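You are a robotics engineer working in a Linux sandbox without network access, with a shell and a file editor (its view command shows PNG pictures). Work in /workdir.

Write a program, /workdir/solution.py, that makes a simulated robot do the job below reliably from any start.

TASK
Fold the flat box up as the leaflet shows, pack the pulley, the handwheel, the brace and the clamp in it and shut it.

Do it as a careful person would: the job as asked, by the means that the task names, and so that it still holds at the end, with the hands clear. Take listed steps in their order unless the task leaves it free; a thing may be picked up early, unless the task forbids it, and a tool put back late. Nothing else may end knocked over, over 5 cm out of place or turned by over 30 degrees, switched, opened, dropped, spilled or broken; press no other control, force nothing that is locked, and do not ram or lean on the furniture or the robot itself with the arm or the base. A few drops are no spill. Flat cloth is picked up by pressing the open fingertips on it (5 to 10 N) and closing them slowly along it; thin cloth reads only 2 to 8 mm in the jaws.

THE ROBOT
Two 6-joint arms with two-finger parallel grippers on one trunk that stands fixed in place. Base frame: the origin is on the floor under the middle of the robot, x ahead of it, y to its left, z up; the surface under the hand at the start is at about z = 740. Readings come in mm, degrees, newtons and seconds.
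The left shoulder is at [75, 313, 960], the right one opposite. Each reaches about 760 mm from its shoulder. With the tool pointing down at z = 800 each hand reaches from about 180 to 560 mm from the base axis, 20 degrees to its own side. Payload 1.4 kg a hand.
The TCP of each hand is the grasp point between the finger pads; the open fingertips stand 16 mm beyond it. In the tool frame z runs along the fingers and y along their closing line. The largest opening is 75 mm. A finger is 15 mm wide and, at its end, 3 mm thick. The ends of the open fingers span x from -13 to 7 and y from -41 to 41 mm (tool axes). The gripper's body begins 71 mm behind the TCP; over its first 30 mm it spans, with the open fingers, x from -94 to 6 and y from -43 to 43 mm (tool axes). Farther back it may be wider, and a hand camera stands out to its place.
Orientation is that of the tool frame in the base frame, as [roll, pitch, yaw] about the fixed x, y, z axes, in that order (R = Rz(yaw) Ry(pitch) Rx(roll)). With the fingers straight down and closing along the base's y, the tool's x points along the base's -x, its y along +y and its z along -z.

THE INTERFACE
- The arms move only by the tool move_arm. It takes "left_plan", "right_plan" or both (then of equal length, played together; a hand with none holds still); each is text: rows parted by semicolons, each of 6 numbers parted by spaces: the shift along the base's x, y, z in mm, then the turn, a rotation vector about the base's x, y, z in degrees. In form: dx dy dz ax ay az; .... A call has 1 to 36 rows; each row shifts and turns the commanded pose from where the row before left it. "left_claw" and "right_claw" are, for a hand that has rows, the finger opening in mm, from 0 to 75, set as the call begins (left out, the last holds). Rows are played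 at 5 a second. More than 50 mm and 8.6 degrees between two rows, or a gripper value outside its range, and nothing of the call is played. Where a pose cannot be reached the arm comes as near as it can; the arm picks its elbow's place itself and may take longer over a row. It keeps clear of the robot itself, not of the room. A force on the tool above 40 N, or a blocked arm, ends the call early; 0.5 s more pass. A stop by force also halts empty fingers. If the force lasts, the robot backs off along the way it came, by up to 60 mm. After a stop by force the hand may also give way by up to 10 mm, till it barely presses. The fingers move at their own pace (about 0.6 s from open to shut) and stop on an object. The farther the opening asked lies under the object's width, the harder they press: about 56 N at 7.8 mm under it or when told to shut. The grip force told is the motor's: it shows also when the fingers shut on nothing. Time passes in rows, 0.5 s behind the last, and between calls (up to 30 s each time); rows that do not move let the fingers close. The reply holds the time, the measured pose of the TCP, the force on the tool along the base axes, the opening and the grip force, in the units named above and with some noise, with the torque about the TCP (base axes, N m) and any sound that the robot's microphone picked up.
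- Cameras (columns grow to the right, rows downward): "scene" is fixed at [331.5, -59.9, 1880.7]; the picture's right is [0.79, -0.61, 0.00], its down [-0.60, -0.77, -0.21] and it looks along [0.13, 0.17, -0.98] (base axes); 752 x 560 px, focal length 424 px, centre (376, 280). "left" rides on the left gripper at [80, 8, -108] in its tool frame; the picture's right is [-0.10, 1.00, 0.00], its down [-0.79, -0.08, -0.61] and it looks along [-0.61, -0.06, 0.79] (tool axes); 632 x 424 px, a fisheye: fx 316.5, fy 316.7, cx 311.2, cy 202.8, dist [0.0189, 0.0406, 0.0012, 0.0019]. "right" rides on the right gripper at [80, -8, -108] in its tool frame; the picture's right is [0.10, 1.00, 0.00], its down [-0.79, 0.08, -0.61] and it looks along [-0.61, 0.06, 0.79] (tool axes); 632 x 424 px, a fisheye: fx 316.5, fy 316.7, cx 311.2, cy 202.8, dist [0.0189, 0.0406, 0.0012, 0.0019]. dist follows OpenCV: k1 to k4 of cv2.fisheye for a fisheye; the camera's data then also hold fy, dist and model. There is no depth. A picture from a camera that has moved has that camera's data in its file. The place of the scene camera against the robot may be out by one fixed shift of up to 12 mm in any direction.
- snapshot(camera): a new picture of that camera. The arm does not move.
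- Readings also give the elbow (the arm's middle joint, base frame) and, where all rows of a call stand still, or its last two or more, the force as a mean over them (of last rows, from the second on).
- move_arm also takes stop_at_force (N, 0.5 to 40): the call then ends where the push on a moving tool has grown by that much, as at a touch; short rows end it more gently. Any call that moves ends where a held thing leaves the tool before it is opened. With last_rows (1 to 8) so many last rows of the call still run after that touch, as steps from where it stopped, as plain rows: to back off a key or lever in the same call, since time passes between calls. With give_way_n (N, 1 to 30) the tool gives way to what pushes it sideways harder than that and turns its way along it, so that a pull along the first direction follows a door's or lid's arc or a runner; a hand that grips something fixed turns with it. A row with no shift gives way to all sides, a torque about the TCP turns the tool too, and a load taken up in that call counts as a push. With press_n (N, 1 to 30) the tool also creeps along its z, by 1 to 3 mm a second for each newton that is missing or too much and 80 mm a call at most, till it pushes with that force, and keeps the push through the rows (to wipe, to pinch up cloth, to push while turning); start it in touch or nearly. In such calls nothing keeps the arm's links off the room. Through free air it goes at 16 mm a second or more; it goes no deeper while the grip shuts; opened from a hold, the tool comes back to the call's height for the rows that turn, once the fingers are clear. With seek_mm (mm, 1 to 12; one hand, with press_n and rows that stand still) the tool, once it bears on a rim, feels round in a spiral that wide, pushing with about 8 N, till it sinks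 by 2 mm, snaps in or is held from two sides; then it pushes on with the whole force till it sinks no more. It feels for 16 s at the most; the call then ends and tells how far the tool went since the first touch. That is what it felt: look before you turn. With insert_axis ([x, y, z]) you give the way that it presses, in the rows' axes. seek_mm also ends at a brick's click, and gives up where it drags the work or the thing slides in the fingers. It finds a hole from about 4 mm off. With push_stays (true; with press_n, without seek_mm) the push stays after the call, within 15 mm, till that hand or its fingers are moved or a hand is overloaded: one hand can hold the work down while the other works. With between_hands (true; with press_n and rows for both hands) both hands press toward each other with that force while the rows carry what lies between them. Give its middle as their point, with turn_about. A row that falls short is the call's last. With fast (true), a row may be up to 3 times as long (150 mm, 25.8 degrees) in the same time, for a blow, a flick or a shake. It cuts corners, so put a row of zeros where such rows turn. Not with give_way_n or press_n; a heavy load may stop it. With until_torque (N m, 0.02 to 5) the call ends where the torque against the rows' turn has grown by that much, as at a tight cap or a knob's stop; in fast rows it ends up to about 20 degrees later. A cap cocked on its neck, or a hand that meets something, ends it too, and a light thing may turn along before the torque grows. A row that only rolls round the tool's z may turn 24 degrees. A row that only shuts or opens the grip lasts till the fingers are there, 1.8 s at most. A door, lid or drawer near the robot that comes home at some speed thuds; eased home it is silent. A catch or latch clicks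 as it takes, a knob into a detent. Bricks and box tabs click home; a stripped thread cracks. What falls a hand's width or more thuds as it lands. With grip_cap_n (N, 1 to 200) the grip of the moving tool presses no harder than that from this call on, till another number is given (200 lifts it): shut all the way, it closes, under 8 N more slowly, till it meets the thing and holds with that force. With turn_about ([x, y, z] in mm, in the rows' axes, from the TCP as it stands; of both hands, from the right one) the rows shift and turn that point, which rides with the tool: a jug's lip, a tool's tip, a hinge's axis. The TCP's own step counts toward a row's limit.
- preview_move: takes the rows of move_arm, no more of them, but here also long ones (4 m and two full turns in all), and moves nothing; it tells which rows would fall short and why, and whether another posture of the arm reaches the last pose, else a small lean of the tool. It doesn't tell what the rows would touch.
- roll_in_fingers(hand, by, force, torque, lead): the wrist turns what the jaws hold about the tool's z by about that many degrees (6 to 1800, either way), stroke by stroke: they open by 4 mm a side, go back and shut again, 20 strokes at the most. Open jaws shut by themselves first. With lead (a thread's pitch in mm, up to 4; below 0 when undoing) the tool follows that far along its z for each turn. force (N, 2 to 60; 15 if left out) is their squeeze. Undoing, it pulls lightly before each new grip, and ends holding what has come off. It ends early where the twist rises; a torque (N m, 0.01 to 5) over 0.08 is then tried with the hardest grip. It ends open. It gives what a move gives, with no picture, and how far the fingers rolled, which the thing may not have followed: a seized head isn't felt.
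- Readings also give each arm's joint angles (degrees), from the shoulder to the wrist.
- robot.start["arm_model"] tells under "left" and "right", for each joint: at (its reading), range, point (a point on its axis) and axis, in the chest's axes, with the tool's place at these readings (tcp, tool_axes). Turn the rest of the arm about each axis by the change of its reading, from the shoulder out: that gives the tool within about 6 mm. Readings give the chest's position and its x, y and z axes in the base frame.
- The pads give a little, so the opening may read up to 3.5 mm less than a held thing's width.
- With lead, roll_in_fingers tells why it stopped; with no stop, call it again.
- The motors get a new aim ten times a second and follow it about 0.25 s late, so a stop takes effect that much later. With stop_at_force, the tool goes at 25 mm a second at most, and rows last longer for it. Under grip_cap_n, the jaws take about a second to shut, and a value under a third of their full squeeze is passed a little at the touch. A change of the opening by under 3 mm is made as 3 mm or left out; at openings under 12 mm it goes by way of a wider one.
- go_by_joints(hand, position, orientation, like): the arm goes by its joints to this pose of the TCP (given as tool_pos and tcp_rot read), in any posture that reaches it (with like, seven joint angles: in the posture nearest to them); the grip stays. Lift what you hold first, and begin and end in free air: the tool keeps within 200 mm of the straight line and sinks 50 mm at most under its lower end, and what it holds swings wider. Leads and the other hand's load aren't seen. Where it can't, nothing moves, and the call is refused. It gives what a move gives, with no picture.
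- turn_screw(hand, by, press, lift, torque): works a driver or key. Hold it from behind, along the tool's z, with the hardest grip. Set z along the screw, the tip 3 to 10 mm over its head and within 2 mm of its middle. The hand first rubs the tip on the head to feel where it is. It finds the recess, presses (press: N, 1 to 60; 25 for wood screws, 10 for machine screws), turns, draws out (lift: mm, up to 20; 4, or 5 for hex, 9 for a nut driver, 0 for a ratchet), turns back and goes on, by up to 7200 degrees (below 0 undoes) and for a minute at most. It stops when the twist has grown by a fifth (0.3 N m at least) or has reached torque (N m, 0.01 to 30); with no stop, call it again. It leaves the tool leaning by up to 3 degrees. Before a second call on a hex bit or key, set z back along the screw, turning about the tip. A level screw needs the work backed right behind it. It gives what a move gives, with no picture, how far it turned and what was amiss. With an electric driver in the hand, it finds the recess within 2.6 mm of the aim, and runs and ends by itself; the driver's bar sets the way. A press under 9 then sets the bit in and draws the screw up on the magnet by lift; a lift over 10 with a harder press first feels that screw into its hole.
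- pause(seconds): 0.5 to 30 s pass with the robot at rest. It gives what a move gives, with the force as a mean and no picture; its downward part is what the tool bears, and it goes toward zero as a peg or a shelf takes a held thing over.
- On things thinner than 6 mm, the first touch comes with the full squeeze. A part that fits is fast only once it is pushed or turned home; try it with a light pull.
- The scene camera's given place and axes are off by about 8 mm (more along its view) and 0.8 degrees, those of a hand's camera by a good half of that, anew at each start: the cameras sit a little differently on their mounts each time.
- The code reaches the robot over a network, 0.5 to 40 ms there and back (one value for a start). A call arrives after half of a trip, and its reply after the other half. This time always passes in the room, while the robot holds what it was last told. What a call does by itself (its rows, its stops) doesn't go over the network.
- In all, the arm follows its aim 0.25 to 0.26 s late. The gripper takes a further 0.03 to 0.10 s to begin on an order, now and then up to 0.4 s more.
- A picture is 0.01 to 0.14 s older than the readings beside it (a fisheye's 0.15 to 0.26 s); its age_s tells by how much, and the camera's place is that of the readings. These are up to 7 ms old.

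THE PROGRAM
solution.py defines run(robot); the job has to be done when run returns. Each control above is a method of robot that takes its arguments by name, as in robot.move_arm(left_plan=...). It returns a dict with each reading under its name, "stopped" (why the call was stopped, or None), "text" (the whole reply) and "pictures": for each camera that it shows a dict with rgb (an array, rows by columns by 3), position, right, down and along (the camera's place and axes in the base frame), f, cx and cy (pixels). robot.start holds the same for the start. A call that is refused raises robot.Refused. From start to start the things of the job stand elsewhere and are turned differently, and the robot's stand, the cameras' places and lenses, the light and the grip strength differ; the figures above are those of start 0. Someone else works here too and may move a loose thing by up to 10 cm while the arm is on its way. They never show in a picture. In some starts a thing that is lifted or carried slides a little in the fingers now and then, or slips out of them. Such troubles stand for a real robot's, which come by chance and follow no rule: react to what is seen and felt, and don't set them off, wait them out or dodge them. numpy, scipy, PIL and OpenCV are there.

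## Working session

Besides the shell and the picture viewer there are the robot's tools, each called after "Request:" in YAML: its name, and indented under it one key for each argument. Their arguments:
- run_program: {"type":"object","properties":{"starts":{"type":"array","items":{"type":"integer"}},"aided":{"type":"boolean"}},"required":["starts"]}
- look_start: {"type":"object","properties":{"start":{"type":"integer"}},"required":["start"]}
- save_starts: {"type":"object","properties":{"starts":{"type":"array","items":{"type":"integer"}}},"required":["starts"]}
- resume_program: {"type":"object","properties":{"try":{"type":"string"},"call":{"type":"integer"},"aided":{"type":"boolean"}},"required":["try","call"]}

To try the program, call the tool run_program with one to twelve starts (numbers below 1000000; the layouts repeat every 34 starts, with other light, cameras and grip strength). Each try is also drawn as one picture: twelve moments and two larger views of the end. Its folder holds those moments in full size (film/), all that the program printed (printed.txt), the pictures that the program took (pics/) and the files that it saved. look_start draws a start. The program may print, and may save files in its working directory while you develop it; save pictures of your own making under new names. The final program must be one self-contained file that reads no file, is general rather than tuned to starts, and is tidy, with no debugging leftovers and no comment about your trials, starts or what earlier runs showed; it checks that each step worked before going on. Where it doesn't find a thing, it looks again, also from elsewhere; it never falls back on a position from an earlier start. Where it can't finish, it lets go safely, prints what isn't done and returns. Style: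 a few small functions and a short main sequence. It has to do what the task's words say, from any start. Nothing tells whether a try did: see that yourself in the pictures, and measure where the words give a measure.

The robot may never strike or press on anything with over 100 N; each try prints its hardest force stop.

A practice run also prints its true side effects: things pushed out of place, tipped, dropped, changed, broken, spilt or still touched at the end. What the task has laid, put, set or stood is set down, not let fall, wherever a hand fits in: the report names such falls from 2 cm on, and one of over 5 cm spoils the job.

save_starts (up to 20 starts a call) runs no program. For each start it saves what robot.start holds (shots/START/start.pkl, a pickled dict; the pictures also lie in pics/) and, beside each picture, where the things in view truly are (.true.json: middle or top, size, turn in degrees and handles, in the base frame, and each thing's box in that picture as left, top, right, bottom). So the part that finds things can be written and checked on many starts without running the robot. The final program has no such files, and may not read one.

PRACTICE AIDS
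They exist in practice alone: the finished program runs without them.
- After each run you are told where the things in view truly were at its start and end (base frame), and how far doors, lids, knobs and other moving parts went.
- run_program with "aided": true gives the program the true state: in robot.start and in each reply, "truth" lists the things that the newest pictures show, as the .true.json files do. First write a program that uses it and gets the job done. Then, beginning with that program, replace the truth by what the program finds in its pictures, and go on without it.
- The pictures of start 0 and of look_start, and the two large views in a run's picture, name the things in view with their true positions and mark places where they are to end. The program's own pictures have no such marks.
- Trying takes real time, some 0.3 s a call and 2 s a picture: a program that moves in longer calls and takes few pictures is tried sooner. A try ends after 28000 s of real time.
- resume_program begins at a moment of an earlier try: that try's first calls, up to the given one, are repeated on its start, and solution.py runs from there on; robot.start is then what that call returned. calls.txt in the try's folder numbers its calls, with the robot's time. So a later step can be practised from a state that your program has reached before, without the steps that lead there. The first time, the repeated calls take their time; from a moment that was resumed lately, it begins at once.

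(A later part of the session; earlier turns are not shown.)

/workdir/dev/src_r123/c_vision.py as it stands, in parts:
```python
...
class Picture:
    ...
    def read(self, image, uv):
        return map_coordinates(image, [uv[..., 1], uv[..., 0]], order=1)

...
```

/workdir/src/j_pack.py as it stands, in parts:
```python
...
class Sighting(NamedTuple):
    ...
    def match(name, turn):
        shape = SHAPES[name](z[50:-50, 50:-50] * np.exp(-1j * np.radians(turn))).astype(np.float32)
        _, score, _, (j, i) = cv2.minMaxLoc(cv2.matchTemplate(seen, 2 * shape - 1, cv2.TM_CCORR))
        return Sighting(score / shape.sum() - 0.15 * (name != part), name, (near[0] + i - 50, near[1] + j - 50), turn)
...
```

Request:
run_program:
  starts: [1374,1375,1377,1379,1380,1381,1387,1388,1390,1391]
  aided: true

```text
start 1374: the program ran to its end; ended at 1224 s after 525 calls; force stops 0; side effects: none; picture: runs/126_start1374/film.png
truly, at the start (base frame, mm): flat box middle [355.0, -257.0, 742.0], turned -130.0 degrees; pulley middle [508.0, 94.0, 753.0], turned 95.0 degrees; flat box inside top [356.0, -258.0, 743.0], turned -130.0 degrees; handwheel middle [501.0, 171.0, 753.0], turned 105.0 degrees; brace middle [430.0, 87.0, 753.0], turned 87.0 degrees; clamp middle [424.0, 165.0, 753.0], turned 120.0 degrees; flat box front wall middle [272.0, -187.0, 742.0], turned to -0.0 degrees (shut 90.0, open 0.0); flat box wall top middle [251.0, -170.0, 742.0], turned to 0.0 degrees (shut 90.0, open 0.0); flat box inner wall middle [230.0, -152.0, 742.0], turned to 0.0 degrees (shut 90.0, open 0.0); flat box left front ear middle [348.0, -94.0, 742.0], turned to -0.0 degrees (shut 90.0, open 0.0); flat box left side middle [432.0, -165.0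, 742.0], turned to -0.0 degrees (shut 90.0, open 0.0); flat box right front ear middle [193.0, -278.0, 742.0], turned to -0.0 degrees (shut 90.0, open 0.0); flat box right side middle [277.0, -349.0, 742.0], turned to -0.0 degrees (shut 90.0, open 0.0); flat box back wall middle [437.0, -327.0, 742.0], turned to -0.0 degrees (shut 90.0, open 0.0); flat box left back ear middle [515.0, -235.0, 742.0], turned to -0.0 degrees (shut 90.0, open 0.0); fan carrier middle [536.0, 489.0, 764.0], turned 0.0 degrees
truly, at the end (base frame, mm): flat box middle [363.0, -79.0, 741.0], turned 179.0 degrees; pulley middle [406.0, -109.0, 752.0], turned 31.0 degrees; flat box inside top [363.0, -81.0, 743.0], turned 179.0 degrees; handwheel middle [321.0, -110.0, 752.0], turned 29.0 degrees; brace middle [319.0, -46.0, 752.0], turned 0.0 degrees; clamp middle [405.0, -56.0, 752.0], turned 91.0 degrees; fan carrier middle [536.0, 489.0, 764.0], turned 0.0 degrees; folded teal t-shirt middle [361.0, -791.0, 771.0], turned -89.0 degrees; folded teal t-shirt middle [369.0, -787.0, 750.0], turned -91.0 degrees; flat box right back ear middle [292.0, -159.0, 766.0], turned to 89.5 degrees (shut 90.0, open 0.0); flat box back wall middle [362.0, -165.0, 766.0], turned to 87.5 degrees (shut 90.0, open 0.0); flat box right lid wing middle [271.0, -83.0, 768.0], turned to 89.7 degrees (shut 90.0, open 0.0)
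truly, parts that move: flat box front wall turns from 90 (shut) to 0 (open) degrees: -0 at the start, -1 to 90.7 on the way, 89.4 at the end; flat box wall top turns from 90 (shut) to 0 (open) degrees: 0 at the start, -0.3 to 97 on the way, 89.9 at the end; flat box inner wall turns from 90 (shut) to 0 (open) degrees: 0 at the start, 0 to 110.8 on the way, 89.3 at the end; flat box left front ear turns from 90 (shut) to 0 (open) degrees: -0 at the start, -3 to 145.5 on the way, 89.6 at the end; flat box left side turns from 90 (shut) to 0 (open) degrees: -0 at the start, -0 to 135.9 on the way, 89.6 at the end; flat box right front ear turns from 90 (shut) to 0 (open) degrees: -0 at the start, -3.8 to 145.4 on the way, 89.6 at the end; flat box right side turns from 90 (shut) to 0 (open) degrees: -0 at the start, -0 to 136.3 on the way, 89.6 at the end; flat box back wall turns from 90 (shut) to 0 (open) degrees: -0 at the start, -0.4 to 90.5 on the way, 87.5 at the end

start 1375: the program ran to its end; ended at 1370 s after 582 calls; force stops 0; side effects: none; picture: runs/126_start1375/film.png
truly, at the start (base frame, mm): flat box middle [469.0, -153.0, 741.0], turned 161.0 degrees; pulley middle [530.0, 263.0, 753.0], turned -156.0 degrees; flat box inside top [468.0, -155.0, 743.0], turned 161.0 degrees; handwheel middle [459.0, 230.0, 753.0], turned -146.0 degrees; brace middle [563.0, 192.0, 753.0], turned -164.0 degrees; clamp middle [492.0, 159.0, 753.0], turned -131.0 degrees; flat box right side middle [355.0, -113.0, 741.0], turned to 0.0 degrees (shut 90.0, open 0.0); flat box right front ear middle [392.0, -10.0, 741.0], turned to -0.0 degrees (shut 90.0, open 0.0); flat box right back ear middle [320.0, -215.0, 741.0], turned to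 0.0 degrees (shut 90.0, open 0.0); flat box front wall middle [505.0, -51.0, 741.0], turned to -0.0 degrees (shut 90.0, open 0.0); flat box wall top middle [514.0, -25.0, 741.0], turned to -0.0 degrees (shut 90.0, open 0.0); flat box back wall middle [433.0, -255.0, 741.0], turned to -0.0 degrees (shut 90.0, open 0.0); flat box inner wall middle [523.0, 0.0, 741.0], turned to -0.0 degrees (shut 90.0, open 0.0); flat box right lid wing middle [293.0, -319.0, 741.0], turned to 0.0 degrees (shut 90.0, open 0.0); flat box lid middle [399.0, -353.0, 741.0], turned to 0.0 degrees (shut 90.0, open 0.0); flat box left side middle [583.0, -193.0, 741.0], turned to 0.0 degrees (shut 90.0, open 0.0)
truly, at the end (base frame, mm): flat box middle [356.0, -81.0, 741.0], turned 178.0 degrees; pulley middle [396.0, -117.0, 752.0], turned 111.0 degrees; flat box inside top [355.0, -83.0, 743.0], turned 178.0 degrees; handwheel middle [308.0, -118.0, 752.0], turned 149.0 degrees; brace middle [315.0, -49.0, 749.0], turned -92.0 degrees; clamp middle [330.0, -88.0, 756.0], turned -114.0 degrees; folded teal t-shirt middle [411.0, -741.0, 771.0], turned -89.0 degrees; folded teal t-shirt middle [420.0, -737.0, 750.0], turned -91.0 degrees; fan carrier middle [586.0, 539.0, 764.0], turned 0.0 degrees; flat box right back ear middle [283.0, -159.0, 766.0], turned to 89.5 degrees (shut 90.0, open 0.0); flat box back wall middle [352.0, -166.0, 766.0], turned to 87.5 degrees (shut 90.0, open 0.0); order tray middle [511.0, 211.0, 745.0], turned -156.0 degrees
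truly, parts that move: flat box right side turns from 90 (shut) to 0 (open) degrees: 0 at the start, 0 to 135.2 on the way, 89.6 at the end; flat box right front ear turns from 90 (shut) to 0 (open) degrees: -0 at the start, -1.8 to 146 on the way, 89.6 at the end; flat box right back ear turns from 90 (shut) to 0 (open) degrees: 0 at the start, -1.8 to 153.3 on the way, 89.5 at the end; flat box front wall turns from 90 (shut) to 0 (open) degrees: -0 at the start, -1.2 to 90.7 on the way, 89.4 at the end; flat box wall top turns from 90 (shut) to 0 (open) degrees: -0 at the start, -0.3 to 96.8 on the way, 90.5 at the end; flat box back wall turns from 90 (shut) to 0 (open) degrees: -0 at the start, -0.7 to 90.5 on the way, 87.5 at the end; flat box inner wall turns from 90 (shut) to 0 (open) degrees: -0 at the start, -0 to 112.1 on the way, 88.7 at the end; flat box right lid wing turns from 90 (shut) to 0 (open) degrees: 0 at the start, -0.5 to 151.2 on the way, 89.7 at the end
pack brace: the brace has slipped out of the fingers
pack brace: the brace is not in the fingers
pack brace: the brace is not in the fingers
pack clamp: the clamp has slipped out of the fingers

start 1377: the program ran to its end; ended at 1223 s after 562 calls; force stops 0; side effects: none; picture: runs/126_start1377/film.png
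truly, at the start (base frame, mm): flat box middle [327.0, -168.0, 741.0], turned -179.0 degrees; pulley middle [322.0, 108.0, 753.0], turned -12.0 degrees; flat box inside top [327.0, -170.0, 743.0], turned -179.0 degrees; handwheel middle [398.0, 92.0, 753.0], turned -2.0 degrees; brace middle [338.0, 184.0, 753.0], turned -20.0 degrees; clamp middle [414.0, 169.0, 753.0], turned 13.0 degrees; flat box left side middle [448.0, -167.0, 741.0], turned to 0.0 degrees (shut 90.0, open 0.0); flat box front wall middle [326.0, -60.0, 741.0], turned to -0.0 degrees (shut 90.0, open 0.0); flat box back wall middle [328.0, -276.0, 741.0], turned to -0.0 degrees (shut 90.0, open 0.0); flat box wall top middle [326.0, -32.0, 741.0], turned to -0.0 degrees (shut 90.0, open 0.0); flat box left front ear middle [447.0, -57.0, 741.0], turned to -0.0 degrees (shut 90.0, open 0.0); flat box left back ear middle [449.0, -274.0, 741.0], turned to 0.0 degrees (shut 90.0, open 0.0); flat box right side middle [206.0, -169.0, 741.0], turned to 0.0 degrees (shut 90.0, open 0.0); flat box inner wall middle [326.0, -5.0, 741.0], turned to -0.0 degrees (shut 90.0, open 0.0); flat box right front ear middle [206.0, -59.0, 741.0], turned to -0.0 degrees (shut 90.0, open 0.0); flat box right back ear middle [208.0, -277.0, 741.0], turned to 0.0 degrees (shut 90.0, open 0.0)
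truly, at the end (base frame, mm): flat box middle [368.0, -83.0, 741.0], turned 180.0 degrees; pulley middle [409.0, -115.0, 752.0], turned -99.0 degrees; flat box inside top [368.0, -85.0, 743.0], turned 180.0 degrees; handwheel middle [324.0, -117.0, 752.0], turned -31.0 degrees; brace middle [325.0, -69.0, 752.0], turned -89.0 degrees; clamp middle [428.0, -5.0, 800.0], turned -68.0 degrees; flat box lid flap middle [367.0, -294.0, 916.0], turned to 57.6 degrees (shut 90.0, open 0.0); flat box right lid wing middle [275.0, -239.0, 849.0], turned to 90.3 degrees (shut 90.0, open 0.0); flat box lid middle [367.0, -253.0, 835.0], turned to 12.4 degrees (shut 90.0, open 0.0); fan carrier middle [536.0, 489.0, 764.0], turned 0.0 degrees; flat box left lid wing middle [458.0, -240.0, 849.0], turned to 91.3 degrees (shut 90.0, open 0.0); folded teal t-shirt middle [361.0, -791.0, 771.0], turned -89.0 degrees; folded teal t-shirt middle [369.0, -787.0, 750.0], turned -91.0 degrees; flat box back wall middle [367.0, -186.0, 757.0], turned to 39.9 degrees (shut 90.0, open 0.0); flat box right back ear middle [297.0, -163.0, 766.0], turned to 90.8 degrees (shut 90.0, open 0.0); flat box left back ear middle [437.0, -164.0, 766.0], turned to 90.8 degrees (shut 90.0, open 0.0)
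truly, parts that move: flat box left side turns from 90 (shut) to 0 (open) degrees: 0 at the start, 0 to 134.9 on the way, 89.2 at the end; flat box front wall turns from 90 (shut) to 0 (open) degrees: -0 at the start, -0.7 to 90.7 on the way, 89.4 at the end; flat box back wall turns from 90 (shut) to 0 (open) degrees: -0 at the start, -0.7 to 43.9 on the way, 39.9 at the end; flat box wall top turns from 90 (shut) to 0 (open) degrees: -0 at the start, -0.3 to 96.7 on the way, 90.2 at the end; flat box left front ear turns from 90 (shut) to 0 (open) degrees: -0 at the start, -1.3 to 145.8 on the way, 89.6 at the end; flat box left back ear turns from 90 (shut) to 0 (open) degrees: 0 at the start, -1.3 to 153.6 on the way, 90.8 at the end; flat box right side turns from 90 (shut) to 0 (open) degrees: 0 at the start, 0 to 136.3 on the way, 89.2 at the end; flat box inner wall turns from 90 (shut) to 0 (open) degrees: -0 at the start, -0 to 110.3 on the way, 88.9 at the end
pack pulley: the pulley has slipped out of the fingers
pack brace: the brace has slipped out of the fingers
pack clamp: the clamp has slipped out of the fingers
pack clamp: the clamp is not to be seen
pack clamp: the clamp is not to be seen
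pack clamp: the clamp is not to be seen
pack clamp: the clamp is not to be seen

start 1379: the program ran to its end; ended at 1321 s after 577 calls; force stops 0; side effects: none; picture: runs/126_start1379/film.png
truly, at the start (base frame, mm): flat box middle [372.0, -102.0, 742.0], turned -135.0 degrees; pulley middle [441.0, 287.0, 753.0], turned -48.0 degrees; flat box inside top [374.0, -103.0, 743.0], turned -135.0 degrees; handwheel middle [493.0, 229.0, 753.0], turned -38.0 degrees; brace middle [499.0, 339.0, 753.0], turned -56.0 degrees; clamp middle [551.0, 281.0, 753.0], turned -23.0 degrees; flat box wall top middle [277.0, -5.0, 742.0], turned to 0.0 degrees (shut 90.0, open 0.0); flat box front wall middle [296.0, -25.0, 742.0], turned to -0.0 degrees (shut 90.0, open 0.0); flat box inner wall middle [258.0, 14.0, 742.0], turned to 0.0 degrees (shut 90.0, open 0.0); flat box right front ear middle [209.0, -108.0, 742.0], turned to -0.0 degrees (shut 90.0, open 0.0); flat box left front ear middle [381.0, 61.0, 742.0], turned to -0.0 degrees (shut 90.0, open 0.0); flat box right side middle [287.0, -186.0, 742.0], turned to -0.0 degrees (shut 90.0, open 0.0); flat box left side middle [458.0, -17.0, 742.0], turned to -0.0 degrees (shut 90.0, open 0.0); flat box back wall middle [449.0, -178.0, 742.0], turned to 0.0 degrees (shut 90.0, open 0.0); order tray middle [496.0, 284.0, 745.0], turned -48.0 degrees; flat box right back ear middle [363.0, -263.0, 742.0], turned to 0.0 degrees (shut 90.0, open 0.0)
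truly, at the end (base frame, mm): flat box middle [363.0, -80.0, 741.0], turned 180.0 degrees; pulley middle [405.0, -106.0, 752.0], turned -146.0 degrees; flat box inside top [363.0, -82.0, 743.0], turned 180.0 degrees; handwheel middle [320.0, -112.0, 752.0], turned 150.0 degrees; brace middle [316.0, -65.0, 752.0], turned 178.0 degrees; clamp middle [404.0, -55.0, 752.0], turned -92.0 degrees; folded teal t-shirt middle [411.0, -691.0, 771.0], turned -89.0 degrees; folded teal t-shirt middle [420.0, -687.0, 750.0], turned -91.0 degrees; order tray middle [493.0, 277.0, 745.0], turned -47.0 degrees; fan carrier middle [586.0, 589.0, 764.0], turned 0.0 degrees; flat box right back ear middle [293.0, -161.0, 766.0], turned to 89.7 degrees (shut 90.0, open 0.0); flat box back wall middle [362.0, -165.0, 766.0], turned to 87.5 degrees (shut 90.0, open 0.0); flat box right lid wing middle [271.0, -85.0, 768.0], turned to 89.9 degrees (shut 90.0, open 0.0)
truly, parts that move: flat box wall top turns from 90 (shut) to 0 (open) degrees: 0 at the start, -0.3 to 96.6 on the way, 87.2 at the end; flat box front wall turns from 90 (shut) to 0 (open) degrees: -0 at the start, -0.1 to 90.7 on the way, 89.4 at the end; flat box inner wall turns from 90 (shut) to 0 (open) degrees: 0 at the start, 0 to 115.4 on the way, 91.9 at the end; flat box right front ear turns from 90 (shut) to 0 (open) degrees: -0 at the start, -5.9 to 145.4 on the way, 89.6 at the end; flat box left front ear turns from 90 (shut) to 0 (open) degrees: -0 at the start, -6.7 to 145.6 on the way, 89.6 at the end; flat box right side turns from 90 (shut) to 0 (open) degrees: -0 at the start, -0 to 137.4 on the way, 89.7 at the end; flat box left side turns from 90 (shut) to 0 (open) degrees: -0 at the start,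 -0 to 137.7 on the way, 89.7 at the end; flat box back wall turns from 90 (shut) to 0 (open) degrees: 0 at the start, -1 to 90.5 on the way, 87.5 at the end
pack pulley: the pulley has slipped out of the fingers
pack handwheel: the handwheel has slipped out of the fingers
pack clamp: the clamp has slipped out of the fingers

start 1380: the program ran to its end; ended at 1312 s after 588 calls; force stops 1, the hardest at 49 N; side effects: none; picture: runs/126_start1380/film.png
truly, at the start (base frame, mm): flat box middle [472.0, -234.0, 741.0], turned -158.0 degrees; pulley middle [520.0, 214.0, 753.0], turned -114.0 degrees; flat box inside top [473.0, -236.0, 743.0], turned -158.0 degrees; handwheel middle [489.0, 143.0, 753.0], turned -104.0 degrees; brace middle [592.0, 183.0, 753.0], turned -122.0 degrees; clamp middle [560.0, 111.0, 753.0], turned -89.0 degrees; flat box right front ear middle [320.0, -176.0, 741.0], turned to -0.0 degrees (shut 90.0, open 0.0); flat box inner wall middle [412.0, -83.0, 741.0], turned to -0.0 degrees (shut 90.0, open 0.0); flat box wall top middle [422.0, -108.0, 741.0], turned to -0.0 degrees (shut 90.0, open 0.0); flat box front wall middle [432.0, -133.0, 741.0], turned to -0.0 degrees (shut 90.0, open 0.0); flat box right side middle [360.0, -279.0, 741.0], turned to 0.0 degrees (shut 90.0, open 0.0); flat box left front ear middle [544.0, -87.0, 741.0], turned to -0.0 degrees (shut 90.0, open 0.0); flat box right back ear middle [400.0, -379.0, 741.0], turned to 0.0 degrees (shut 90.0, open 0.0); flat box left side middle [584.0, -190.0, 741.0], turned to 0.0 degrees (shut 90.0, open 0.0); flat box back wall middle [512.0, -335.0, 741.0], turned to -0.0 degrees (shut 90.0, open 0.0); fan carrier middle [636.0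, 489.0, 764.0], turned 0.0 degrees
truly, at the end (base frame, mm): flat box middle [346.0, -77.0, 741.0], turned -180.0 degrees; pulley middle [396.0, -104.0, 752.0], turned 112.0 degrees; flat box inside top [346.0, -79.0, 743.0], turned -180.0 degrees; handwheel middle [313.0, -103.0, 752.0], turned -153.0 degrees; brace middle [454.0, -49.0, 760.0], turned 123.0 degrees; clamp middle [560.0, 111.0, 753.0], turned -89.0 degrees; flat box lid flap middle [347.0, -306.0, 901.0], turned to 57.8 degrees (shut 90.0, open 0.0); flat box right lid wing middle [255.0, -246.0, 840.0], turned to 89.9 degrees (shut 90.0, open 0.0); flat box lid middle [347.0, -256.0, 825.0], turned to 11.6 degrees (shut 90.0, open 0.0); flat box left lid wing middle [439.0, -244.0, 840.0], turned to 91.1 degrees (shut 90.0, open 0.0); flat box back wall middle [347.0, -181.0, 755.0], turned to 34.2 degrees (shut 90.0, open 0.0); flat box right back ear middle [277.0, -158.0, 766.0], turned to 91.4 degrees (shut 90.0, open 0.0); folded teal t-shirt middle [461.0, -791.0, 771.0], turned -89.0 degrees; folded teal t-shirt middle [469.0, -787.0, 750.0], turned -91.0 degrees; flat box left back ear middle [415.0, -158.0, 765.0], turned to 89.7 degrees (shut 90.0, open 0.0); fan carrier middle [636.0, 489.0, 764.0], turned 0.0 degrees
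truly, parts that move: flat box right front ear turns from 90 (shut) to 0 (open) degrees: -0 at the start, -16.6 to 145.4 on the way, 89.6 at the end; flat box inner wall turns from 90 (shut) to 0 (open) degrees: -0 at the start, -0 to 108.8 on the way, 90.1 at the end; flat box wall top turns from 90 (shut) to 0 (open) degrees: -0 at the start, -0.3 to 96.7 on the way, 89.1 at the end; flat box front wall turns from 90 (shut) to 0 (open) degrees: -0 at the start, -0.2 to 90.6 on the way, 89.4 at the end; flat box right side turns from 90 (shut) to 0 (open) degrees: 0 at the start, 0 to 142.3 on the way, 89.2 at the end; flat box left front ear turns from 90 (shut) to 0 (open) degrees: -0 at the start, -1.5 to 145.6 on the way, 89.6 at the end; flat box right back ear turns from 90 (shut) to 0 (open) degrees: 0 at the start, -16.6 to 154.6 on the way, 91.4 at the end; flat box left side turns from 90 (shut) to 0 (open) degrees: 0 at the start, 0 to 135 on the way, 91.6 at the end
pack pulley: the pulley has slipped out of the fingers
pack handwheel: the handwheel has slipped out of the fingers
pack brace: a hand has met something
pack brace: the brace is not to be seen
pack brace: the brace is not to be seen
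pack brace: the brace is not to be seen
pack brace: the brace is not to be seen

start 1381: the program ran to its end; ended at 1294 s after 555 calls; force stops 0; side effects: none; picture: runs/126_start1381/film.png
truly, at the start (base frame, mm): flat box middle [365.0, -169.0, 741.0], turned -159.0 degrees; pulley middle [385.0, 188.0, 753.0], turned -152.0 degrees; flat box inside top [365.0, -170.0, 743.0], turned -159.0 degrees; handwheel middle [316.0, 151.0, 753.0], turned -142.0 degrees; brace middle [421.0, 119.0, 753.0], turned -160.0 degrees; clamp middle [352.0, 82.0, 753.0], turned -127.0 degrees; flat box front wall middle [326.0, -68.0, 741.0], turned to -0.0 degrees (shut 90.0, open 0.0); flat box wall top middle [316.0, -42.0, 741.0], turned to -0.0 degrees (shut 90.0, open 0.0); flat box inner wall middle [306.0, -17.0, 741.0], turned to 0.0 degrees (shut 90.0, open 0.0); order tray middle [369.0, 135.0, 745.0], turned -152.0 degrees; flat box right front ear middle [213.0, -110.0, 741.0], turned to -0.0 degrees (shut 90.0, open 0.0); flat box left front ear middle [438.0, -23.0, 741.0], turned to -0.0 degrees (shut 90.0, open 0.0); flat box right side middle [252.0, -212.0, 741.0], turned to 0.0 degrees (shut 90.0, open 0.0); flat box left side middle [477.0, -125.0, 741.0], turned to 0.0 degrees (shut 90.0, open 0.0); flat box back wall middle [404.0, -270.0, 741.0], turned to -0.0 degrees (shut 90.0, open 0.0); flat box right back ear middle [291.0, -313.0, 741.0], turned to 0.0 degrees (shut 90.0, open 0.0)
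truly, at the end (base frame, mm): flat box middle [363.0, -98.0, 741.0], turned 178.0 degrees; pulley middle [405.0, -130.0, 752.0], turned 128.0 degrees; flat box inside top [363.0, -99.0, 743.0], turned 178.0 degrees; handwheel middle [319.0, -129.0, 752.0], turned 148.0 degrees; brace middle [319.0, -82.0, 752.0], turned 177.0 degrees; clamp middle [409.0, -75.0, 752.0], turned -92.0 degrees; fan carrier middle [536.0, 489.0, 764.0], turned 0.0 degrees; folded teal t-shirt middle [361.0, -791.0, 771.0], turned -89.0 degrees; folded teal t-shirt middle [370.0, -787.0, 750.0], turned -91.0 degrees; flat box right back ear middle [291.0, -176.0, 766.0], turned to 89.5 degrees (shut 90.0, open 0.0); flat box back wall middle [360.0, -183.0, 766.0], turned to 87.5 degrees (shut 90.0, open 0.0); order tray middle [369.0, 135.0, 745.0], turned -152.0 degrees; flat box right lid wing middle [271.0, -99.0, 768.0], turned to 89.8 degrees (shut 90.0, open 0.0); flat box lid middle [363.0, -105.0, 786.0], turned to 94.9 degrees (shut 90.0, open 0.0); flat box right side middle [267.0, -94.0, 766.0], turned to 89.7 degrees (shut 90.0, open 0.0)
truly, parts that move: flat box front wall turns from 90 (shut) to 0 (open) degrees: -0 at the start, -0.3 to 90.7 on the way, 89.4 at the end; flat box wall top turns from 90 (shut) to 0 (open) degrees: -0 at the start, -0.3 to 96.9 on the way, 90.1 at the end; flat box inner wall turns from 90 (shut) to 0 (open) degrees: 0 at the start, 0 to 106.5 on the way, 89 at the end; flat box right front ear turns from 90 (shut) to 0 (open) degrees: -0 at the start, -6.2 to 145.5 on the way, 89.6 at the end; flat box left front ear turns from 90 (shut) to 0 (open) degrees: -0 at the start, -2.9 to 144.6 on the way, 89.6 at the end; flat box right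 side turns from 90 (shut) to 0 (open) degrees: 0 at the start, 0 to 137.5 on the way, 89.7 at the end; flat box left side turns from 90 (shut) to 0 (open) degrees: 0 at the start, 0 to 135.9 on the way, 89.7 at the end; flat box back wall turns from 90 (shut) to 0 (open) degrees: -0 at the start, -0.8 to 90.5 on the way, 87.5 at the end
pack handwheel: the handwheel has slipped out of the fingers
pack handwheel: the left hand does not get through

start 1387: the program ran to its end; ended at 1266 s after 533 calls; force stops 0; side effects: none; picture: runs/126_start1387/film.png
truly, at the start (base frame, mm): flat box middle [369.0, -207.0, 741.0], turned 162.0 degrees; pulley middle [520.0, 119.0, 753.0], turned 111.0 degrees; flat box inside top [368.0, -209.0, 743.0], turned 162.0 degrees; handwheel middle [492.0, 192.0, 753.0], turned 121.0 degrees; brace middle [447.0, 91.0, 753.0], turned 103.0 degrees; clamp middle [419.0, 164.0, 753.0], turned 136.0 degrees; flat box right side middle [254.0, -171.0, 741.0], turned to 0.0 degrees (shut 90.0, open 0.0); flat box right front ear middle [287.0, -66.0, 741.0], turned to -0.0 degrees (shut 90.0, open 0.0); flat box front wall middle [401.0, -104.0, 741.0], turned to -0.0 degrees (shut 90.0, open 0.0); flat box right back ear middle [221.0, -274.0, 741.0], turned to 0.0 degrees (shut 90.0, open 0.0); flat box wall top middle [410.0, -78.0, 741.0], turned to -0.0 degrees (shut 90.0, open 0.0); flat box back wall middle [336.0, -311.0, 741.0], turned to -0.0 degrees (shut 90.0, open 0.0); flat box inner wall middle [418.0, -52.0, 741.0], turned to -0.0 degrees (shut 90.0, open 0.0); flat box left side middle [484.0, -244.0, 741.0], turned to 0.0 degrees (shut 90.0, open 0.0); flat box left front ear middle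 [517.0, -139.0, 741.0], turned to -0.0 degrees (shut 90.0, open 0.0); flat box right lid wing middle [198.0, -378.0, 741.0], turned to 0.0 degrees (shut 90.0, open 0.0)
truly, at the end (base frame, mm): flat box middle [374.0, -77.0, 741.0], turned 180.0 degrees; pulley middle [416.0, -106.0, 752.0], turned 48.0 degrees; flat box inside top [374.0, -79.0, 743.0], turned 180.0 degrees; handwheel middle [332.0, -103.0, 752.0], turned 19.0 degrees; brace middle [330.0, -39.0, 752.0], turned -2.0 degrees; clamp middle [416.0, -49.0, 752.0], turned 87.0 degrees; fan carrier middle [536.0, 489.0, 764.0], turned 0.0 degrees; folded teal t-shirt middle [361.0, -791.0, 771.0], turned -89.0 degrees; folded teal t-shirt middle [369.0, -787.0, 750.0], turned -91.0 degrees; flat box right back ear middle [304.0, -158.0, 766.0], turned to 89.5 degrees (shut 90.0, open 0.0); flat box back wall middle [373.0, -162.0, 766.0], turned to 87.5 degrees (shut 90.0, open 0.0); flat box right lid wing middle [282.0, -82.0, 768.0], turned to 90.2 degrees (shut 90.0, open 0.0)
truly, parts that move: flat box right side turns from 90 (shut) to 0 (open) degrees: 0 at the start, 0 to 136.9 on the way, 89.6 at the end; flat box right front ear turns from 90 (shut) to 0 (open) degrees: -0 at the start, -4.9 to 145.2 on the way, 89.6 at the end; flat box front wall turns from 90 (shut) to 0 (open) degrees: -0 at the start, -0.3 to 90.7 on the way, 89.4 at the end; flat box right back ear turns from 90 (shut) to 0 (open) degrees: 0 at the start, -4.9 to 153.1 on the way, 89.5 at the end; flat box wall top turns from 90 (shut) to 0 (open) degrees: -0 at the start, -0.3 to 96.5 on the way, 90.3 at the end; flat box back wall turns from 90 (shut) to 0 (open) degrees: -0 at the start, -0.7 to 90.5 on the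 way, 87.5 at the end; flat box inner wall turns from 90 (shut) to 0 (open) degrees: -0 at the start, -0 to 107.1 on the way, 88.8 at the end; flat box left side turns from 90 (shut) to 0 (open) degrees: 0 at the start, 0 to 136.5 on the way, 89.6 at the end
pack handwheel: the handwheel has slipped out of the fingers

start 1388: the program ran to its end; ended at 1262 s after 558 calls; force stops 0; side effects: none; picture: runs/126_start1388/film.png
truly, at the start (base frame, mm): flat box middle [358.0, -179.0, 741.0], turned 148.0 degrees; pulley middle [515.0, 178.0, 753.0], turned 134.0 degrees; flat box inside top [357.0, -181.0, 743.0], turned 148.0 degrees; handwheel middle [461.0, 235.0, 753.0], turned 144.0 degrees; brace middle [459.0, 124.0, 753.0], turned 126.0 degrees; clamp middle [405.0, 181.0, 753.0], turned 159.0 degrees; flat box right front ear middle [315.0, -22.0, 741.0], turned to -0.0 degrees (shut 90.0, open 0.0); flat box right side middle [256.0, -115.0, 741.0], turned to 0.0 degrees (shut 90.0, open 0.0); flat box front wall middle [416.0, -88.0, 741.0], turned to -0.0 degrees (shut 90.0, open 0.0); flat box wall top middle [431.0, -65.0, 741.0], turned to -0.0 degrees (shut 90.0, open 0.0); flat box inner wall middle [445.0, -42.0, 741.0], turned to -0.0 degrees (shut 90.0, open 0.0); flat box right back ear middle [199.0, -206.0, 741.0], turned to 0.0 degrees (shut 90.0, open 0.0); flat box back wall middle [300.0, -271.0, 741.0], turned to -0.0 degrees (shut 90.0, open 0.0); flat box left front ear middle [519.0, -151.0, 741.0], turned to -0.0 degrees (shut 90.0, open 0.0); flat box left side middle [460.0, -244.0, 741.0], turned to 0.0 degrees (shut 90.0, open 0.0); flat box left back ear middle [403.0, -335.0, 741.0], turned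 to 0.0 degrees (shut 90.0, open 0.0)
truly, at the end (base frame, mm): flat box middle [365.0, -77.0, 741.0], turned 180.0 degrees; pulley middle [408.0, -104.0, 752.0], turned 54.0 degrees; flat box inside top [365.0, -79.0, 743.0], turned 180.0 degrees; handwheel middle [326.0, -105.0, 752.0], turned 90.0 degrees; brace middle [323.0, -41.0, 752.0], turned 92.0 degrees; clamp middle [405.0, -42.0, 752.0], turned 82.0 degrees; fan carrier middle [586.0, 489.0, 764.0], turned 0.0 degrees; flat box right back ear middle [295.0, -158.0, 766.0], turned to 89.5 degrees (shut 90.0, open 0.0); folded teal t-shirt middle [411.0, -791.0, 771.0], turned -89.0 degrees; flat box back wall middle [365.0, -162.0, 766.0], turned to 87.5 degrees (shut 90.0, open 0.0); folded teal t-shirt middle [419.0, -787.0, 750.0], turned -91.0 degrees; order tray middle [458.0, 174.0, 745.0], turned 133.0 degrees; flat box right lid wing middle [273.0, -82.0, 768.0], turned to 89.7 degrees (shut 90.0, open 0.0); flat box lid middle [365.0, -84.0, 786.0], turned to 94.9 degrees (shut 90.0, open 0.0); flat box right side middle [268.0, -77.0, 766.0], turned to 89.6 degrees (shut 90.0, open 0.0)
truly, parts that move: flat box right front ear turns from 90 (shut) to 0 (open) degrees: -0 at the start, -20.1 to 145.4 on the way, 89.6 at the end; flat box right side turns from 90 (shut) to 0 (open) degrees: 0 at the start, 0 to 143.9 on the way, 89.6 at the end; flat box front wall turns from 90 (shut) to 0 (open) degrees: -0 at the start, -0.9 to 90.7 on the way, 89.4 at the end; flat box wall top turns from 90 (shut) to 0 (open) degrees: -0 at the start, -0.3 to 97.4 on the way, 89.5 at the end; flat box inner wall turns from 90 (shut) to 0 (open) degrees: -0 at the start, -0 to 111.9 on the way, 89.6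 at the end; flat box right back ear turns from 90 (shut) to 0 (open) degrees: 0 at the start, -20.1 to 153.5 on the way, 89.5 at the end; flat box back wall turns from 90 (shut) to 0 (open) degrees: -0 at the start, -0.8 to 90.5 on the way, 87.5 at the end; flat box left front ear turns from 90 (shut) to 0 (open) degrees: -0 at the start, -6.5 to 145.4 on the way, 89.6 at the end
pack pulley: the pulley has slipped out of the fingers
pack handwheel: the handwheel has slipped out of the fingers
pack clamp: the clamp has slipped out of the fingers

start 1390: the program ran to its end; ended at 1310 s after 567 calls; force stops 0; side effects: none; picture: runs/126_start1390/film.png
truly, at the start (base frame, mm): flat box middle [486.0, -251.0, 742.0], turned -177.0 degrees; pulley middle [490.0, 118.0, 753.0], turned 40.0 degrees; flat box inside top [486.0, -253.0, 744.0], turned -177.0 degrees; handwheel middle [550.0, 168.0, 753.0], turned 50.0 degrees; brace middle [440.0, 177.0, 753.0], turned 32.0 degrees; clamp middle [500.0, 228.0, 753.0], turned 65.0 degrees; flat box right front ear middle [360.0, -148.0, 742.0], turned to -0.0 degrees (shut 90.0, open 0.0); flat box right side middle [365.0, -258.0, 742.0], turned to 0.0 degrees (shut 90.0, open 0.0); flat box inner wall middle [477.0, -89.0, 742.0], turned to -0.0 degrees (shut 90.0, open 0.0); flat box wall top middle [478.0, -116.0, 742.0], turned to -0.0 degrees (shut 90.0, open 0.0); flat box front wall middle [480.0, -143.0, 742.0], turned to -0.0 degrees (shut 90.0, open 0.0); flat box right back ear middle [372.0, -366.0, 742.0], turned to 0.0 degrees (shut 90.0, open 0.0); flat box left front ear middle [600.0, -135.0, 743.0], turned to -0.0 degrees (shut 90.0, open 0.0); flat box back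 wall middle [492.0, -360.0, 742.0], turned to -0.0 degrees (shut 90.0, open 0.0); flat box left side middle [606.0, -245.0, 743.0], turned to 0.1 degrees (shut 90.0, open 0.0); fan carrier middle [586.0, 489.0, 764.0], turned 0.0 degrees
truly, at the end (base frame, mm): flat box middle [358.0, -76.0, 741.0], turned 179.0 degrees; pulley middle [399.0, -103.0, 752.0], turned -46.0 degrees; flat box inside top [358.0, -78.0, 743.0], turned 179.0 degrees; handwheel middle [320.0, -102.0, 752.0], turned -31.0 degrees; brace middle [315.0, -45.0, 752.0], turned -1.0 degrees; clamp middle [402.0, -54.0, 752.0], turned -93.0 degrees; fan carrier middle [586.0, 489.0, 764.0], turned 0.0 degrees; folded teal t-shirt middle [411.0, -791.0, 771.0], turned -89.0 degrees; folded teal t-shirt middle [419.0, -787.0, 750.0], turned -91.0 degrees; flat box right back ear middle [286.0, -155.0, 766.0], turned to 89.7 degrees (shut 90.0, open 0.0); flat box back wall middle [356.0, -161.0, 766.0], turned to 87.5 degrees (shut 90.0, open 0.0); order tray middle [495.0, 173.0, 745.0], turned 40.0 degrees
truly, parts that move: flat box right front ear turns from 90 (shut) to 0 (open) degrees: -0 at the start, -27.4 to 144.7 on the way, 89.6 at the end; flat box right side turns from 90 (shut) to 0 (open) degrees: 0 at the start, 0 to 146.5 on the way, 89.7 at the end; flat box inner wall turns from 90 (shut) to 0 (open) degrees: -0 at the start, -0 to 111.5 on the way, 89.2 at the end; flat box wall top turns from 90 (shut) to 0 (open) degrees: -0 at the start, -0.3 to 96.7 on the way, 89.9 at the end; flat box front wall turns from 90 (shut) to 0 (open) degrees: -0 at the start, -1.1 to 90.7 on the way, 89.4 at the end; flat box right back ear turns from 90 (shut) to 0 (open) degrees: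 0 at the start, -27.3 to 153.4 on the way, 89.7 at the end; flat box left front ear turns from 90 (shut) to 0 (open) degrees: -0 at the start, -2 to 145.3 on the way, 89.6 at the end; flat box back wall turns from 90 (shut) to 0 (open) degrees: -0 at the start, -0.8 to 90.5 on the way, 87.5 at the end
pack pulley: the pulley has slipped out of the fingers
pack handwheel: the handwheel has slipped out of the fingers
pack brace: the brace has slipped out of the fingers
pack clamp: the clamp has slipped out of the fingers

start 1391: the program ran to its end; ended at 1342 s after 587 calls; force stops 0; side effects: none; picture: runs/126_start1391/film.png
truly, at the start (base frame, mm): flat box middle [379.0, -100.0, 741.0], turned 162.0 degrees; pulley middle [329.0, 195.0, 753.0], turned -9.0 degrees; flat box inside top [378.0, -102.0, 743.0], turned 162.0 degrees; handwheel middle [406.0, 182.0, 753.0], turned 1.0 degrees; brace middle [341.0, 272.0, 753.0], turned -17.0 degrees; clamp middle [418.0, 259.0, 753.0], turned 16.0 degrees; flat box right side middle [264.0, -64.0, 741.0], turned to 0.0 degrees (shut 90.0, open 0.0); order tray middle [373.0, 227.0, 745.0], turned -9.0 degrees; flat box right front ear middle [297.0, 41.0, 741.0], turned to -0.0 degrees (shut 90.0, open 0.0); flat box front wall middle [411.0, 3.0, 741.0], turned to -0.0 degrees (shut 90.0, open 0.0); flat box right back ear middle [231.0, -166.0, 741.0], turned to 0.0 degrees (shut 90.0, open 0.0); flat box wall top middle [419.0, 29.0, 741.0], turned to -0.0 degrees (shut 90.0, open 0.0); flat box inner wall middle [428.0, 55.0, 741.0], turned to 0.0 degrees (shut 90.0, open 0.0); flat box back wall middle [346.0, -203.0, 741.0], turned to -0.0 degrees (shut 90.0, open 0.0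); flat box left side middle [494.0, -136.0, 741.0], turned to 0.0 degrees (shut 90.0, open 0.0); flat box right lid wing middle [209.0, -271.0, 741.0], turned to 0.0 degrees (shut 90.0, open 0.0)
truly, at the end (base frame, mm): flat box middle [365.0, -85.0, 741.0], turned 177.0 degrees; flat box inside top [365.0, -87.0, 743.0], turned 177.0 degrees; handwheel middle [322.0, -115.0, 752.0], turned -93.0 degrees; brace middle [324.0, -61.0, 763.0], turned 8.0 degrees; clamp middle [407.0, -61.0, 752.0], turned -94.0 degrees; folded teal t-shirt middle [411.0, -691.0, 771.0], turned -89.0 degrees; folded teal t-shirt middle [420.0, -687.0, 750.0], turned -91.0 degrees; order tray middle [373.0, 227.0, 745.0], turned -9.0 degrees; fan carrier middle [586.0, 589.0, 764.0], turned 0.0 degrees; flat box right back ear middle [292.0, -163.0, 766.0], turned to 89.4 degrees (shut 90.0, open 0.0); flat box back wall middle [361.0, -170.0, 766.0], turned to 87.5 degrees (shut 90.0, open 0.0)
truly, parts that move: flat box right side turns from 90 (shut) to 0 (open) degrees: 0 at the start, 0 to 137.8 on the way, 89.7 at the end; flat box right front ear turns from 90 (shut) to 0 (open) degrees: -0 at the start, -6.8 to 145.1 on the way, 89.6 at the end; flat box front wall turns from 90 (shut) to 0 (open) degrees: -0 at the start, -1.4 to 90.7 on the way, 89.4 at the end; flat box right back ear turns from 90 (shut) to 0 (open) degrees: 0 at the start, -6.8 to 153 on the way, 89.4 at the end; flat box wall top turns from 90 (shut) to 0 (open) degrees: -0 at the start, -0.3 to 97.1 on the way, 91.5 at the end; flat box inner wall turns from 90 (shut) to 0 (open) degrees: 0 at the start, 0 to 106.7 on the way, 87.6 at the end; flat box back wall turns from 90 (shut) to 0 (open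) degrees: -0 at the start, -0.8 to 90.5 on the way, 87.5 at the end; flat box left side turns from 90 (shut) to 0 (open) degrees: 0 at the start, 0 to 134.8 on the way, 89.6 at the end
pack pulley: the pulley has slipped out of the fingers
pack brace: the brace has slipped out of the fingers
pack brace: the brace is not in the fingers
pack brace: the brace is not in the fingers
pack brace: the brace is not in the fingers
```

```bash
cd /workdir && grep -h -E "END" runs/126_*/log.txt | sed 's/array//g' | cut -c1-170; echo; grep -B14 -A6 "MISHAP pack brace a hand" runs/126_start1380/moves.txt | cut -c1-190; echo; grep -B8 -A2 "MISHAP pack handwheel the left" runs/126_start1381/moves.txt | cut -c1-230
```

```text
525 END {'pulley': ([-46.,  29.]), 'handwheel': ([39., 32.]), 'brace': ([ 43., -32.]), 'clamp': ([-44., -24.])} [752.0, 752.0, 752.0, 752.0]
578 END {'pulley': ([-35.,  36.]), 'handwheel': ([53., 40.]), 'brace': ([ 48., -29.]), 'clamp': ([32.,  9.])} [752.0, 752.0, 749.0, 756.0]
556 END {'pulley': ([-48.,  27.]), 'handwheel': ([37., 28.]), 'brace': ([ 36., -20.]), 'clamp': ([-67., -83.])} [752.0, 752.0, 752.0, 800.0]
571 END {'pulley': ([-45.,  22.]), 'handwheel': ([40., 28.]), 'brace': ([ 44., -19.]), 'clamp': ([-44., -29.])} [752.0, 752.0, 752.0, 752.0]
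584 END {'pulley': ([-38.,  22.]), 'handwheel': ([45., 22.]), 'brace': ([-96., -33.]), 'clamp': ([-201., -194.])} [752.0, 752.0, 760.0, 753.0]
553 END {'pulley': ([-47.,  34.]), 'handwheel': ([39., 36.]), 'brace': ([ 41., -11.]), 'clamp': ([-49., -21.])} [752.0, 752.0, 752.0, 752.0]
531 END {'pulley': ([-52.,  30.]), 'handwheel': ([32., 28.]), 'brace': ([ 35., -36.]), 'clamp': ([-51., -27.])} [752.0, 752.0, 752.0, 752.0]
552 END {'pulley': ([-45.,  22.]), 'handwheel': ([37., 25.]), 'brace': ([ 42., -39.]), 'clamp': ([-40., -40.])} [752.0, 752.0, 752.0, 752.0]
559 END {'pulley': ([-38.,  26.]), 'handwheel': ([41., 27.]), 'brace': ([ 48., -30.]), 'clamp': ([-40., -23.])} [752.0, 752.0, 752.0, 752.0]
583 END {'pulley': ([-43.,  40.]), 'handwheel': ([40., 36.]), 'brace': ([ 40., -18.]), 'clamp': ([-43., -21.])} [752.0, 752.0, 763.0, 752.0]

483 brace 0.78 brace [603. 179.] 237 [592.0, 183.0, 753.0]
483 choose plan_grip l [[0, -15, 0], 90, 40, 20, 90] 12
484 take_part l [-230 -269   65] F [ 4 -1 -1] w 74.9 g 0   
486 brace 0.68 brace [612. 179.] 237 [592.0, 183.0, 753.0]
486 choose plan_grip l [[0, -15, 0], 90, 40, 30, 90] 45
487 take_part l [-238 -271   62] F [-6  1 -1] w 74.9 g 0   
489 brace 0.63 brace [607. 181.] 237 [592.0, 183.0, 753.0]
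489 choose plan_grip l [[0, -15, 0], 95, 40, 20, 90] 9
490 take_part l [-236 -272   12] F [-4  1 -2] w 61.9 g 0   
491 take_part l [-237 -271   12] F [-1  0 -3] w 39.3 g 56   
492 pack l [-235 -272   63] F [ 7 -1  0] w 39.3 g 56   
493 pack l [ 44 -37  66] F [-1  1  0] w 39.3 g 56   {'back': 36}
495 look left 0.00/3 [ 359.7  -84.4 -179.8] err [112.7  80.6 -35.8] {'back': (43, 35), 'flap': (50, 58), 'near wing': (97, 90)}
496 set_down l [ 42 -28  52] F [ 0  2 -6] w 40.0 g 56 stopped in row 9 (left hand): the force on the tool passed its limit a  {'far side': 92}
496 MISHAP pack brace a hand has met something  [ 247.  -165.2 -144.1]
497 withdraw l [ 39 -50 115] F [0 0 1] w 60.1 g 0   
498 withdraw l [ 106 -609  186] F [ 0  0 -1] w 60.1 g 0   
499 search scene 1.07
499 look scene 0.74/3 [ 255.3 -169.3 -143.8] err [10.3 -2.3 -0.8] {'near wing': (94, 90), 'far wing': (85, 91)}
499 choose carry l [11, [[0, -81], [0, -1], 1, 0]] 13
500 hold_wall l [ -1 -91  79] F [ 0  2 -1] w 56.2 g 0   

436 pack l [  34 -232   64] F [0 0 2] w 38.4 g 54   
437 pack l [ 11 -37  77] F [-3  3  1] w 38.4 g 53  ['left hand out of reach, approached as far as the arm can: row 10 (row 10: the arm would meet the other arm; sh'] 
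438 pack l [ 11 -37  77] F [-2  3  1] w 38.4 g 53  ['left hand out of reach, approached as far as the arm can: row 2 (row 2: the arm would meet the other arm; shor'] 
439 pack l [  36 -232   68] F [ 2 -2  0] w 38.4 g 53   
440 set_down l [  35 -232   10] F [-1  1 -6] w 38.4 g 54   
440 laid 38.4 [-1.1  0.9 -5.6]
441 set_down l [  35 -232   10] F [1 0 1] w 50.4 g 0   
442 set_down l [  34 -232   69] F [0 0 3] w 50.4 g 0   
442 MISHAP pack handwheel the left hand does not get through  [363. -97. 179.]
443 withdraw l [  41 -236  136] F [ 0 -1  0] w 70.4 g 0   
444 withdraw l [ 119 -598  187] F [ 0  0 -1] w 70.4 g 0   
```

```bash
cd /workdir && cat > dev/moved.py <<'EOF'
import re, glob, numpy as np
shares=[]; n=0
for d in sorted(glob.glob('runs/1[0-2][0-9]_*')):
    try: L=open(d+'/moves.txt').read().split('\n')
    except OSError: continue
    if not any('== survey' in l for l in L): continue
    n+=1; last=None; between=[]
    for i,l in enumerate(L):
        m=re.match(r'(\d+) look (\w+) ?([\d.-]*)\S* ?\[(.*?)\] err \[(.*?)\]',l)
        if m:
            p=np.array(m[4].split(),float)-np.array(m[5].split(),float)
            if last is not None and not {'carry','stroke','drag','spin','brush_back'}&set(between) and np.hypot(*(p-last)[:2])>30:
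                after=[x for x in L[i:i+12] if 'MISHAP' in x]
                print(d[5:], m[1], m[2], m[3], (p-last)[:2].round(), round((p[2]-last[2]+180)%360-180), list(dict.fromkeys(between))[-5:], after[0][4:60] if after else '', 'OK' if any('ALL DONE' in x for x in L) else 'NOT')
            if between and between[-1]=='pack' and m[2]=='left' and d>'runs/118': shares.append(float(m[3]))
            last=p; between=[]
        else:
            w=l.split()
            if len(w)>2 and w[2] in 'lr' and w[1]!='choose': between.append(w[1])
print(n, len(shares), np.sort(shares)[:30])
EOF
python3 dev/moved.py | cut -c1-210 | tail -45
```

```text
115_start224 477 left 0.79 [-71. -66.] 14 ['set_down', 'look_near', 'take_part', 'pack']  OK
118_start324 580 scene 0.64 [-41. -48.] 5 ['hold_wall', 'withdraw']  NOT
118_start324 611 scene 0.91 [-29. -26.] 4 ['hold_wall', 'withdraw']  NOT
125_start1368 499 scene 0.80 [54. -3.] 24 ['look_near', 'take_part', 'withdraw']  NOT
126_start1380 495 left 0.00 [-101.  -84.] 35 ['set_down', 'look_near', 'take_part', 'pack'] MISHAP pack brace a hand has met something  [ 247.  -165 NOT
173 238 [0.   0.68 0.68 0.69 0.71 0.71 0.71 0.72 0.72 0.73 0.73 0.73 0.74 0.74
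 0.74 0.75 0.75 0.75 0.76 0.76 0.76 0.76 0.76 0.76 0.76 0.76 0.76 0.77
 0.77 0.78]
```

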